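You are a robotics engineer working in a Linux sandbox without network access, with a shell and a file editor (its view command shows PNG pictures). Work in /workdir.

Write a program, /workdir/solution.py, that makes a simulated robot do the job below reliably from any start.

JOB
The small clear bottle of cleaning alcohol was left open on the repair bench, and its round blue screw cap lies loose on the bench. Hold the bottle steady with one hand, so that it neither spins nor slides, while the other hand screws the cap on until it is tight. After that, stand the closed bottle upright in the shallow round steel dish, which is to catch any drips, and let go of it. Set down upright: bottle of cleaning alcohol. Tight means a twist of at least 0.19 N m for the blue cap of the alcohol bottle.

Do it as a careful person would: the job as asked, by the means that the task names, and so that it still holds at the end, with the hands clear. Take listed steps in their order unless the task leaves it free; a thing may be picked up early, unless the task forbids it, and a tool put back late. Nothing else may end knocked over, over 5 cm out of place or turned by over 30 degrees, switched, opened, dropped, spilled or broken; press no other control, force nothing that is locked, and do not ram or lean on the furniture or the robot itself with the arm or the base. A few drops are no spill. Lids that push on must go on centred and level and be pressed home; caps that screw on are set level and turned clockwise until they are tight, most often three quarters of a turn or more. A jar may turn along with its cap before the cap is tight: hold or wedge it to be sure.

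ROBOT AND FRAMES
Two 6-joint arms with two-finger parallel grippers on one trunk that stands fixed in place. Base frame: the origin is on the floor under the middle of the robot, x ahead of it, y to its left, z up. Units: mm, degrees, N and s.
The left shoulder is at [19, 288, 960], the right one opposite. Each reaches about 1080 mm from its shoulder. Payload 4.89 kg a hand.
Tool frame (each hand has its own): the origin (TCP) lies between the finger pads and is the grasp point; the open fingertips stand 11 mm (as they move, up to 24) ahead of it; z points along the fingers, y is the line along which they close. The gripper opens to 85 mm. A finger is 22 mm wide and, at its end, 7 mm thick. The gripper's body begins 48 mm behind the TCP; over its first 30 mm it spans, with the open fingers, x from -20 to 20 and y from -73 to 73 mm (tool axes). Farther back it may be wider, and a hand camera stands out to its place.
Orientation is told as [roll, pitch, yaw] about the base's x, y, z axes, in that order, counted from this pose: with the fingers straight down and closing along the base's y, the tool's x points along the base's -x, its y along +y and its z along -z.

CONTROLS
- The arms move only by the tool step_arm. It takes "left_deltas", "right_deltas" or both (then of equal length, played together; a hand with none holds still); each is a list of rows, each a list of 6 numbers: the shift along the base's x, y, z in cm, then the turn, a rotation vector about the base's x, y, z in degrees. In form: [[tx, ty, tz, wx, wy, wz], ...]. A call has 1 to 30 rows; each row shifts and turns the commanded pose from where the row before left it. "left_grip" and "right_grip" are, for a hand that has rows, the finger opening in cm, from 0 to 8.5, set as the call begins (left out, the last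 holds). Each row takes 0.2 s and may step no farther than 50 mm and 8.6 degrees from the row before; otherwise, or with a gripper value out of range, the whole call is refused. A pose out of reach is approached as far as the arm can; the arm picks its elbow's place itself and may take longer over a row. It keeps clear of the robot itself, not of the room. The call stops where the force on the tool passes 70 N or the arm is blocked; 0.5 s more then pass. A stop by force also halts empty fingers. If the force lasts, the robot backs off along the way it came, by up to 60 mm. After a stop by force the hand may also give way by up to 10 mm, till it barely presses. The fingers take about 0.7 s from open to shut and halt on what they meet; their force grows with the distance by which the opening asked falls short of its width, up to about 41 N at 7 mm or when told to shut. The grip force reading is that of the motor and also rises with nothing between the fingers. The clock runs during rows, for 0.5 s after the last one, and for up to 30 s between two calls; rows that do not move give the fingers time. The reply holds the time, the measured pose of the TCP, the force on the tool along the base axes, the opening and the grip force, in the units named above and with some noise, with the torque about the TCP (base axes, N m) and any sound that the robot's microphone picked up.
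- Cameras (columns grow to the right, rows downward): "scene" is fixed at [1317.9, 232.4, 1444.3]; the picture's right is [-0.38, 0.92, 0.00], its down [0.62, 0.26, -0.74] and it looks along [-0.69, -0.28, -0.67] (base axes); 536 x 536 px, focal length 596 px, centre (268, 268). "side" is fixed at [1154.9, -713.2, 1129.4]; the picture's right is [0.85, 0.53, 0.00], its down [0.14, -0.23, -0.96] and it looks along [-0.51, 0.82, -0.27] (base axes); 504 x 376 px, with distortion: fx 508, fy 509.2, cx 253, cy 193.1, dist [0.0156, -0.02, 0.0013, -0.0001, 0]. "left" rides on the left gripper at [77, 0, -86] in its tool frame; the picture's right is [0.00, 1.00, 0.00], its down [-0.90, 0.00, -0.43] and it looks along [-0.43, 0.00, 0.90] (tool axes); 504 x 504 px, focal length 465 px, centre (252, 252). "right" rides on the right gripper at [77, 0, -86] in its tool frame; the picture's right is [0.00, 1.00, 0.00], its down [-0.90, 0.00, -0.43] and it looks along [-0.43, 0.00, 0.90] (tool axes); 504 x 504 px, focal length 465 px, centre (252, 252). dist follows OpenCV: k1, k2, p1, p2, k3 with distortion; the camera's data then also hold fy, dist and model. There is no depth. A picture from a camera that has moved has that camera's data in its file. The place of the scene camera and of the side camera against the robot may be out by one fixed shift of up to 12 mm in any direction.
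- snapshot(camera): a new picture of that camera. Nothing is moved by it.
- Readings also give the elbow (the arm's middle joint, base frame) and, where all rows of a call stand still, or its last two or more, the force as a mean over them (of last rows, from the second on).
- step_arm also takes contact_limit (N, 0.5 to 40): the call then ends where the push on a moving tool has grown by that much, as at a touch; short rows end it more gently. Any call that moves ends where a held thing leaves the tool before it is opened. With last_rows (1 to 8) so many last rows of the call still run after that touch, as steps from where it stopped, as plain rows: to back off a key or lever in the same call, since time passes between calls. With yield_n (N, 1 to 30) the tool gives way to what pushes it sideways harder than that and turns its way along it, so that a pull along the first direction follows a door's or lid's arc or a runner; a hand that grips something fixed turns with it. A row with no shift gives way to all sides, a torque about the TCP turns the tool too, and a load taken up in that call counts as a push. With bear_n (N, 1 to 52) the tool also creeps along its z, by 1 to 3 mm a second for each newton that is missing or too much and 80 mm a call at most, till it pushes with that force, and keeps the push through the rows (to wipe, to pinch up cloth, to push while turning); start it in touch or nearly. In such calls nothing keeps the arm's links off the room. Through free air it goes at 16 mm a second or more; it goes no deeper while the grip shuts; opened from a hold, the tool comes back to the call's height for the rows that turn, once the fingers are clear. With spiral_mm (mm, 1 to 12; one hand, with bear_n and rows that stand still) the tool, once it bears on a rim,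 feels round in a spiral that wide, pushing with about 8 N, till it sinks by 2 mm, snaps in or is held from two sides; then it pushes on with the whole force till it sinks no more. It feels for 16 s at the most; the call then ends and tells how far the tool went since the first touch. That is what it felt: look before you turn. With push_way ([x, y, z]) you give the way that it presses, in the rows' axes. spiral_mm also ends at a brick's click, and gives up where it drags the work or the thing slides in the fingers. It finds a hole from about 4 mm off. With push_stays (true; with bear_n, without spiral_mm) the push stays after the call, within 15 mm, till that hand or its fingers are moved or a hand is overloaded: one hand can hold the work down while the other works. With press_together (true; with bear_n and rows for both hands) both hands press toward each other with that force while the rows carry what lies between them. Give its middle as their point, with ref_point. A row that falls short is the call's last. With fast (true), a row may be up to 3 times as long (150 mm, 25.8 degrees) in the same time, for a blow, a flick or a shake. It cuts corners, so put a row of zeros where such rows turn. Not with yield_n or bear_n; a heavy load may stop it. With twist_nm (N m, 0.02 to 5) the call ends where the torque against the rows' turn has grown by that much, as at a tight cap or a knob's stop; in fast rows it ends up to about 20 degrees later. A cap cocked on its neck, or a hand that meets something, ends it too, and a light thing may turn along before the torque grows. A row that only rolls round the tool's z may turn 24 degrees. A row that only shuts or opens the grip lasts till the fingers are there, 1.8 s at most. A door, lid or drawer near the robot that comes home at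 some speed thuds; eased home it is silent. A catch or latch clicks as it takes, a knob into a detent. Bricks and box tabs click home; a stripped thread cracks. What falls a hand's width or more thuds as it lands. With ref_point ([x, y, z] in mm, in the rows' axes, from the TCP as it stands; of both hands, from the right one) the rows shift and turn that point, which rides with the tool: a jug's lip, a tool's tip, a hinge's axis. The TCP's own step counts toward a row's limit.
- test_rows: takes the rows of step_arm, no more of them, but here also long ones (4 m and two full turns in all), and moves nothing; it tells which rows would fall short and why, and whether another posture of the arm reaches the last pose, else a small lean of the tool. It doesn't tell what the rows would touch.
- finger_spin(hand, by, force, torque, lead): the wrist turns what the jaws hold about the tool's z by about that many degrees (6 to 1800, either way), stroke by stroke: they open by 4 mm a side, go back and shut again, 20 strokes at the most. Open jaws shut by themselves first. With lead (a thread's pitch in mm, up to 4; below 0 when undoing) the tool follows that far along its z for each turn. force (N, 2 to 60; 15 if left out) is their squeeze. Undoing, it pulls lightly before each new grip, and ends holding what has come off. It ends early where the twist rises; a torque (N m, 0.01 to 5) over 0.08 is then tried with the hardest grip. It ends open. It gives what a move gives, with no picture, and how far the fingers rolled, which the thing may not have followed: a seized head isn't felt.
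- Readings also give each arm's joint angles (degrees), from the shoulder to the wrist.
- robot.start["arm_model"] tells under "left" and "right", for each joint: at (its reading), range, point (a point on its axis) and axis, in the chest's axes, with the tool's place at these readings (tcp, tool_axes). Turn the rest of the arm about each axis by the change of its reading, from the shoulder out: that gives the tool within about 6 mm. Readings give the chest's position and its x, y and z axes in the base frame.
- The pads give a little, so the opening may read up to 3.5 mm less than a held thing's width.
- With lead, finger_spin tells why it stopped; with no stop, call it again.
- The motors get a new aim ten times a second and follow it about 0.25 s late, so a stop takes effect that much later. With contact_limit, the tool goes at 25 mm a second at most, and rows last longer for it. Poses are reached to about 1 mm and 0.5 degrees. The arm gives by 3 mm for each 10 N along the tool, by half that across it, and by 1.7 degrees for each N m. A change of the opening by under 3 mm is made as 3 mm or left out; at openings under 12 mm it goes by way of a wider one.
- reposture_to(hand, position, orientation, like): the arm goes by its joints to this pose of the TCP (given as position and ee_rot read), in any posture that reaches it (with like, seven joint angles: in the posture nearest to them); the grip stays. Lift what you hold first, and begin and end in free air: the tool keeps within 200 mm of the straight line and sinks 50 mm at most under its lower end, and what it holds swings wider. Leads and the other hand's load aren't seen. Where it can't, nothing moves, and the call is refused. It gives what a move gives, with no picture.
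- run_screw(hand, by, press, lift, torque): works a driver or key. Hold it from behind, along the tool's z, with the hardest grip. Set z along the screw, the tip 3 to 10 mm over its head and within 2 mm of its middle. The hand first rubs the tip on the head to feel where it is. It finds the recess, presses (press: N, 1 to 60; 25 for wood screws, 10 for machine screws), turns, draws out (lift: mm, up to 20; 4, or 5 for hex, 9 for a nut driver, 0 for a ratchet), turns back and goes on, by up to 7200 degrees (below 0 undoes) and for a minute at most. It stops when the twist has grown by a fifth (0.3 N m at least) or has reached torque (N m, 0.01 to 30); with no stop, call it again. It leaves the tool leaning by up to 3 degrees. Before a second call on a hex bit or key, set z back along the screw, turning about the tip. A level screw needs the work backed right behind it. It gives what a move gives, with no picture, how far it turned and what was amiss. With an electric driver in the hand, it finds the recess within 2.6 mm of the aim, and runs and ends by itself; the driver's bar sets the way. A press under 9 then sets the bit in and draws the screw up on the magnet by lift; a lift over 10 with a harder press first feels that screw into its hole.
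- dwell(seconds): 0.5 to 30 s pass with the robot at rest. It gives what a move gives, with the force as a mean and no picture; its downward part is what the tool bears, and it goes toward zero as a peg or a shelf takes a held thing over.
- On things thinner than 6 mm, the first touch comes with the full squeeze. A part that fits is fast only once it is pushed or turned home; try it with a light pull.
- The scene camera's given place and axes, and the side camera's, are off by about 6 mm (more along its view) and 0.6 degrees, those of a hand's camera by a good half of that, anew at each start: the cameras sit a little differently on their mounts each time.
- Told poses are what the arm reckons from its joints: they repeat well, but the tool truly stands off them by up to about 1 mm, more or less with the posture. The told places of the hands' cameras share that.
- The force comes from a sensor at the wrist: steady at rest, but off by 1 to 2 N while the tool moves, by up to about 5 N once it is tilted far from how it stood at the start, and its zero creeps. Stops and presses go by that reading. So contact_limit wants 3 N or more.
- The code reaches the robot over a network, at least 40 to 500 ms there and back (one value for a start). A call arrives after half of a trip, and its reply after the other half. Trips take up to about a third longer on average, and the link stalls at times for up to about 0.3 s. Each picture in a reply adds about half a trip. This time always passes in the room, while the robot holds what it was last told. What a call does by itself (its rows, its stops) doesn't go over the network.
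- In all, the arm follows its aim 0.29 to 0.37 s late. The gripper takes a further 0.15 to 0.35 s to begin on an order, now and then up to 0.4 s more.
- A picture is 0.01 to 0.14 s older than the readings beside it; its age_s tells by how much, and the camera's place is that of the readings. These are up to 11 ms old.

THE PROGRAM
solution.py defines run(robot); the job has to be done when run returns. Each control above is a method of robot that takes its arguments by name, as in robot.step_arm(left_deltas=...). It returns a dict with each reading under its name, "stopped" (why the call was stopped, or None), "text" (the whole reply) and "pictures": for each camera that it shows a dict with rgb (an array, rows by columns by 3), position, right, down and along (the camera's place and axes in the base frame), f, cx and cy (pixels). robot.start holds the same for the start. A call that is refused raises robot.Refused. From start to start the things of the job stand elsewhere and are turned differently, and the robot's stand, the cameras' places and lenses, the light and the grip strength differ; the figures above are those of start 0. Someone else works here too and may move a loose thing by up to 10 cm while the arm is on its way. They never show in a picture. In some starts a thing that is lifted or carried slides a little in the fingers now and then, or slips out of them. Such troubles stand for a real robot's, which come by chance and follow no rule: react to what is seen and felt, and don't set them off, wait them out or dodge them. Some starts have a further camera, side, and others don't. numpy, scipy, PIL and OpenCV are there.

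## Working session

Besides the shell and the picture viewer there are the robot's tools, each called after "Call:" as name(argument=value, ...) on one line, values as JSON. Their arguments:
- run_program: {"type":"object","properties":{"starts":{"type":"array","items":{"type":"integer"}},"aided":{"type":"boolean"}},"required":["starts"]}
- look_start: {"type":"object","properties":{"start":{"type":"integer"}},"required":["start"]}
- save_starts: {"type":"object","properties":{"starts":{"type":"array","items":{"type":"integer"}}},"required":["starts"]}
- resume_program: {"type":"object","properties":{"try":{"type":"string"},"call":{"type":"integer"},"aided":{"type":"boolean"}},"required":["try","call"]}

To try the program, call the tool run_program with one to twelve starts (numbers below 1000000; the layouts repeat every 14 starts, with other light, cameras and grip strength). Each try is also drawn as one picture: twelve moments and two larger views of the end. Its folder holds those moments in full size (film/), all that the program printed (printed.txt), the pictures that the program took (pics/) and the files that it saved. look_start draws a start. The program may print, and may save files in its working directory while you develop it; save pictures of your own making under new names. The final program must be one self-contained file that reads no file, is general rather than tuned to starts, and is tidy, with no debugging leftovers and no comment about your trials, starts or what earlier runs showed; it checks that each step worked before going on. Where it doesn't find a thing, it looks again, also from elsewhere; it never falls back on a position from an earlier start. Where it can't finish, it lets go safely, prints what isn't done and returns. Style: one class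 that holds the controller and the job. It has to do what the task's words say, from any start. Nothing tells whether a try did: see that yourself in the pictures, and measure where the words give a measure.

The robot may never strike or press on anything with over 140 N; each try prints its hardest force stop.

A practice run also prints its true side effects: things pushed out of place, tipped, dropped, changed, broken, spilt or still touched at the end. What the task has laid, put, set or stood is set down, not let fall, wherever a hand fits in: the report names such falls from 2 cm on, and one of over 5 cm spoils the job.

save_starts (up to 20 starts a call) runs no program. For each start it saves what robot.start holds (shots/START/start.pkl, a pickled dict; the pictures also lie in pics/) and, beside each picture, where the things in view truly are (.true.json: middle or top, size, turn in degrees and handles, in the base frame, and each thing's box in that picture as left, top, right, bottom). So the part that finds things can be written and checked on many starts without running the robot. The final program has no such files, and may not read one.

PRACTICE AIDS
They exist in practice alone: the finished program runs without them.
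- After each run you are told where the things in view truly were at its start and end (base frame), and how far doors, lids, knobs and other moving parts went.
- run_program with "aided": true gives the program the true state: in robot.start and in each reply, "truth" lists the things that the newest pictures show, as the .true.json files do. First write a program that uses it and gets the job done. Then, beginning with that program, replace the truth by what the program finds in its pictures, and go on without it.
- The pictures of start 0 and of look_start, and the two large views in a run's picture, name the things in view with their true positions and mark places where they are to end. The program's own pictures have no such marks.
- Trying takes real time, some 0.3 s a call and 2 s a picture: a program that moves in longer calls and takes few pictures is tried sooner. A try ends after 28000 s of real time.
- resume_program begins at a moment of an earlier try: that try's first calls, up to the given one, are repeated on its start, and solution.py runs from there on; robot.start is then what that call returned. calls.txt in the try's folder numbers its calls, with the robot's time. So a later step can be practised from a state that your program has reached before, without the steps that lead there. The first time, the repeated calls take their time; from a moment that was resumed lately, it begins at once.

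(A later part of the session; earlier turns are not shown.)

```bash
cd /workdir; cat > /tmp/mont.py <<'E'
import sys, glob, os
from PIL import Image, ImageDraw
d=sys.argv[1]; lo,hi=int(sys.argv[2]),int(sys.argv[3]); out=sys.argv[4]
fs=[f for f in sorted(glob.glob(d+'/pics/*.png')) if lo<=int(os.path.basename(f)[:3])<=hi]
n=len(fs); c=4; r=(n+c-1)//c; s=380
im=Image.new('RGB',(c*s,r*s))
for i,f in enumerate(fs):
    p=Image.open(f).convert('RGB').resize((s,s)); ImageDraw.Draw(p).text((4,4),os.path.basename(f),fill=(255,255,0)); im.paste(p,((i%c)*s,(i//c)*s))
im.save(out)
E
python3 /tmp/mont.py runs/029_start66 22 66 /tmp/m66.png; ls runs/029_start68/pics | grep png | tr '\n' ' '; python3 /tmp/mont.py runs/029_start68 22 66 /tmp/m68.png
echo; for d in runs/029_*; do echo -n "$d: "; awk '{c=substr($4,1,2); if($4=="snapshot")c="o"; else if($4=="step_arm")c="-"; else if($4=="dwell")c="D"; else c="R"; printf "%s",c}' $d/calls.txt; echo; done
```

```text
000_left.png 000_right.png 000_scene.png 000_side.png 002_right.png 003_left.png 006_right.png 007_left.png 008_right.png 010_left.png 013_left.png 015_left.png 017_left.png 020_left.png 021_left.png 022_left.png 023_right.png 029_right.png 032_right.png 039_left.png 040_left.png 041_right.png 047_right.png 050_right.png 060_left.png 062_left.png 066_left.png 071_right.png 089_left.png 094_right.png 097_left.png 098_right.png 100_left.png 101_right.png 104_left.png 105_right.png 108_left.png 109_right.png 115_right.png 116_right.png 
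runs/029_start66: Ro-ooo-o-o-o-o-oooo----o-o-----ooo----o-o--------o-o--oD--o----------D-D-o---o-oo-oo-oo-oo----oo
runs/029_start67: Ro-ooo-o-o-o-o-oooo--o-o-o---o-oooo----o-o--------o-o-o--oD--o----------D-D-o---o-oo-oo-oo-oo----oo
runs/029_start68: Roo-ooo-o-o-o-o-oooo----o-o-----ooo----o-o-------o-o--oD--o----------D-D-o---o-oo-oo-oo-oo----oo
runs/029_start69: Roo-ooo-o-o-o-o-oooo----o-o--------o-o--oD--o----------D-D-o---o-oo-oo-oo-oo----oo
runs/029_start70: Ro-ooo-o-o-o-o-oooo----o-o--------o--oD--o----------D-D-o---o-oo-oo-oo----oo
runs/029_start71: Roooo-oooo-o-o-o-o-oooo----o-o--------o-o--oD--o----------D-D-o---o-oo-oo-oo-oo----oo
runs/029_start72: Ro-ooo-o-o-o-o-oooo--o-o-o-o-o-o---o-oooo----o-o---------o--oD--o---------D-D-o---o-oo-oo-oo-oo----oo
runs/029_start73: Ro-ooo-o-o-o-o-oooo----o-o--------o-o--oD--o----------D-D-o---o-oo-oo-oo-oo----oo
runs/029_start74: Ro-ooo-o-o-o-o--oooo----o-o---------o-o--oD--o----------D-D-o---o-oo-oo-oo-oo-oo----oo
runs/029_start75: Ro-ooo-o-o-o-o-oooo----o-o--------o-o--oD--o-------------D-D-o---o-oo-oo-oo-oo----oo
runs/029_start76: Roo-ooo-o-o-o-o-oooo----o-o---------o--oD--o----------D-D-o---o-oo-oo-oo-oo----oo
runs/029_start77: Ro-ooo-o-o-o-o-oooo----o-o---------o-o--oD--o-----------D-D-o---o-oo-oo-oo-oo-oo----oo
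```

View /tmp/m66.png

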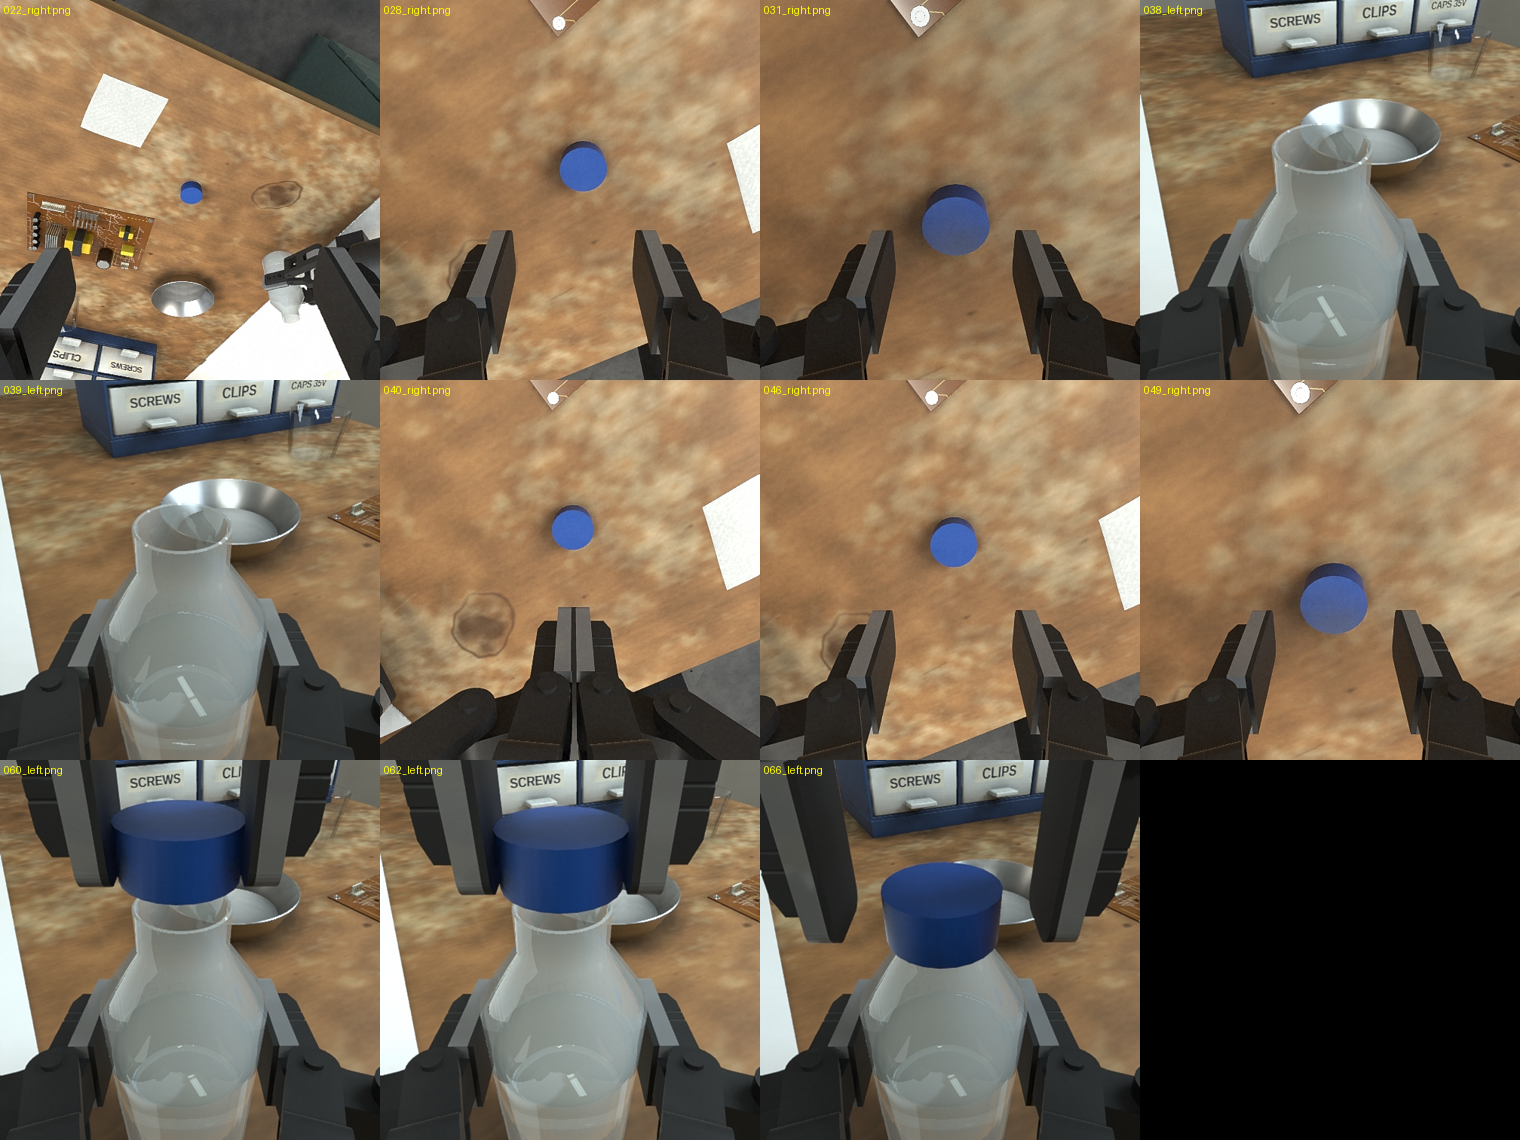

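View /tmp/m68.png

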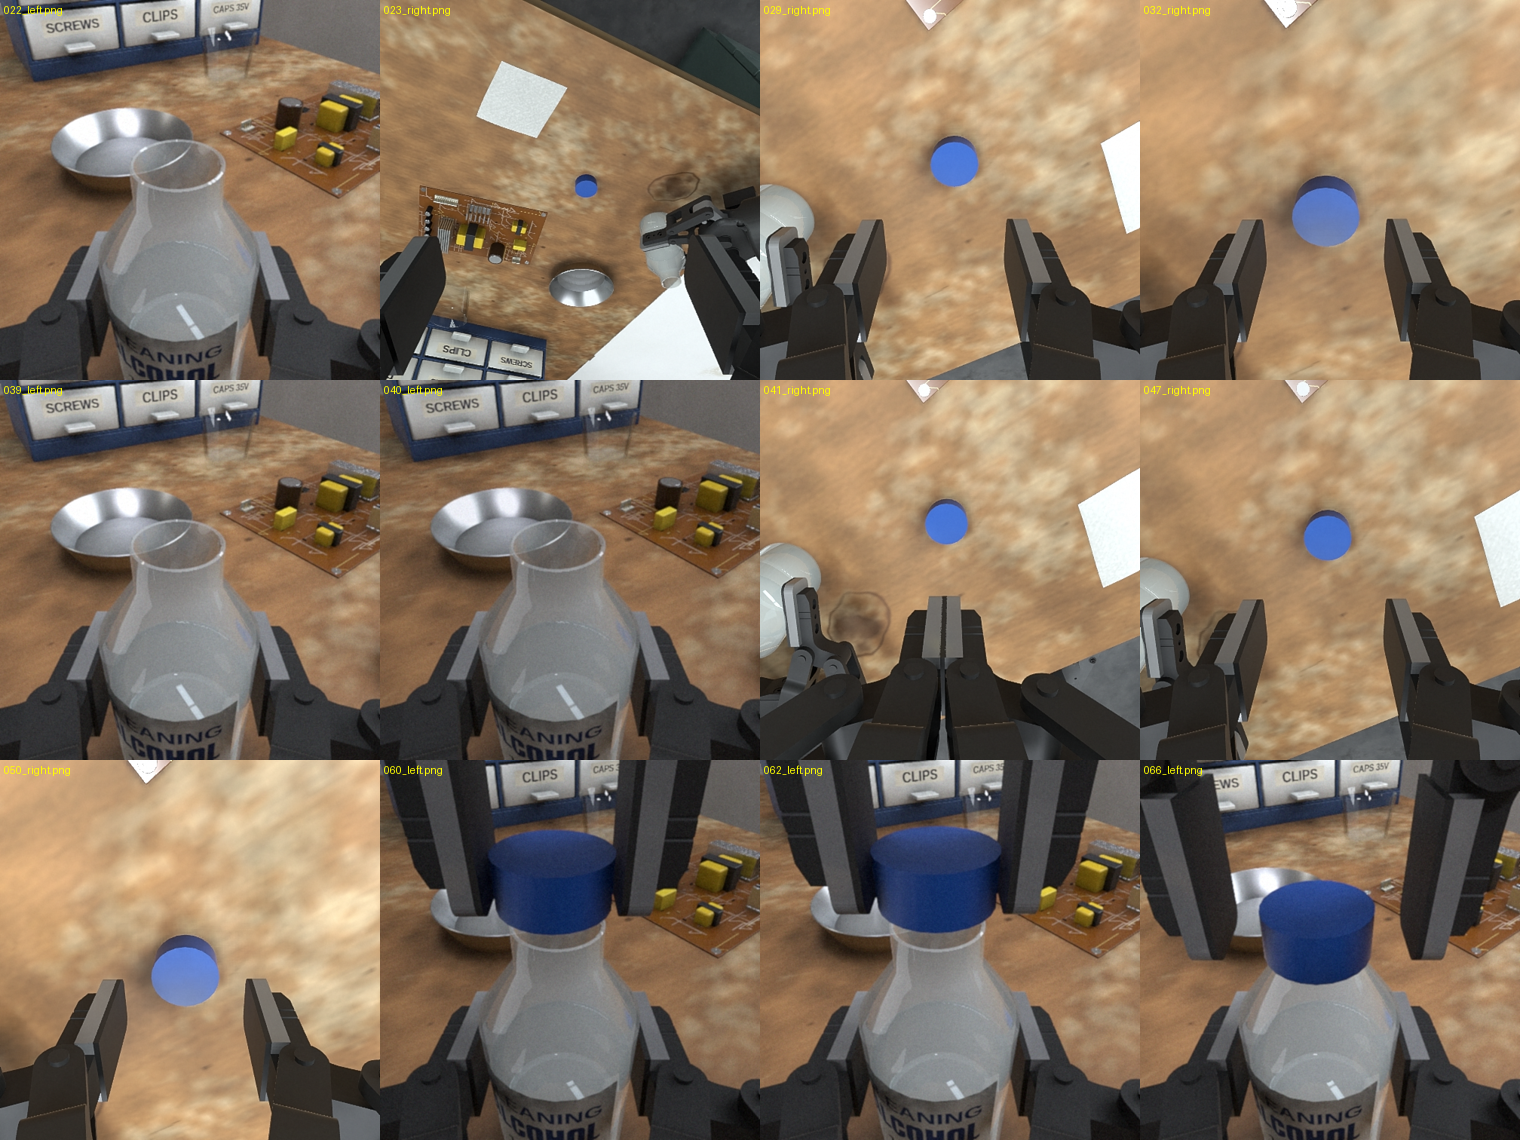

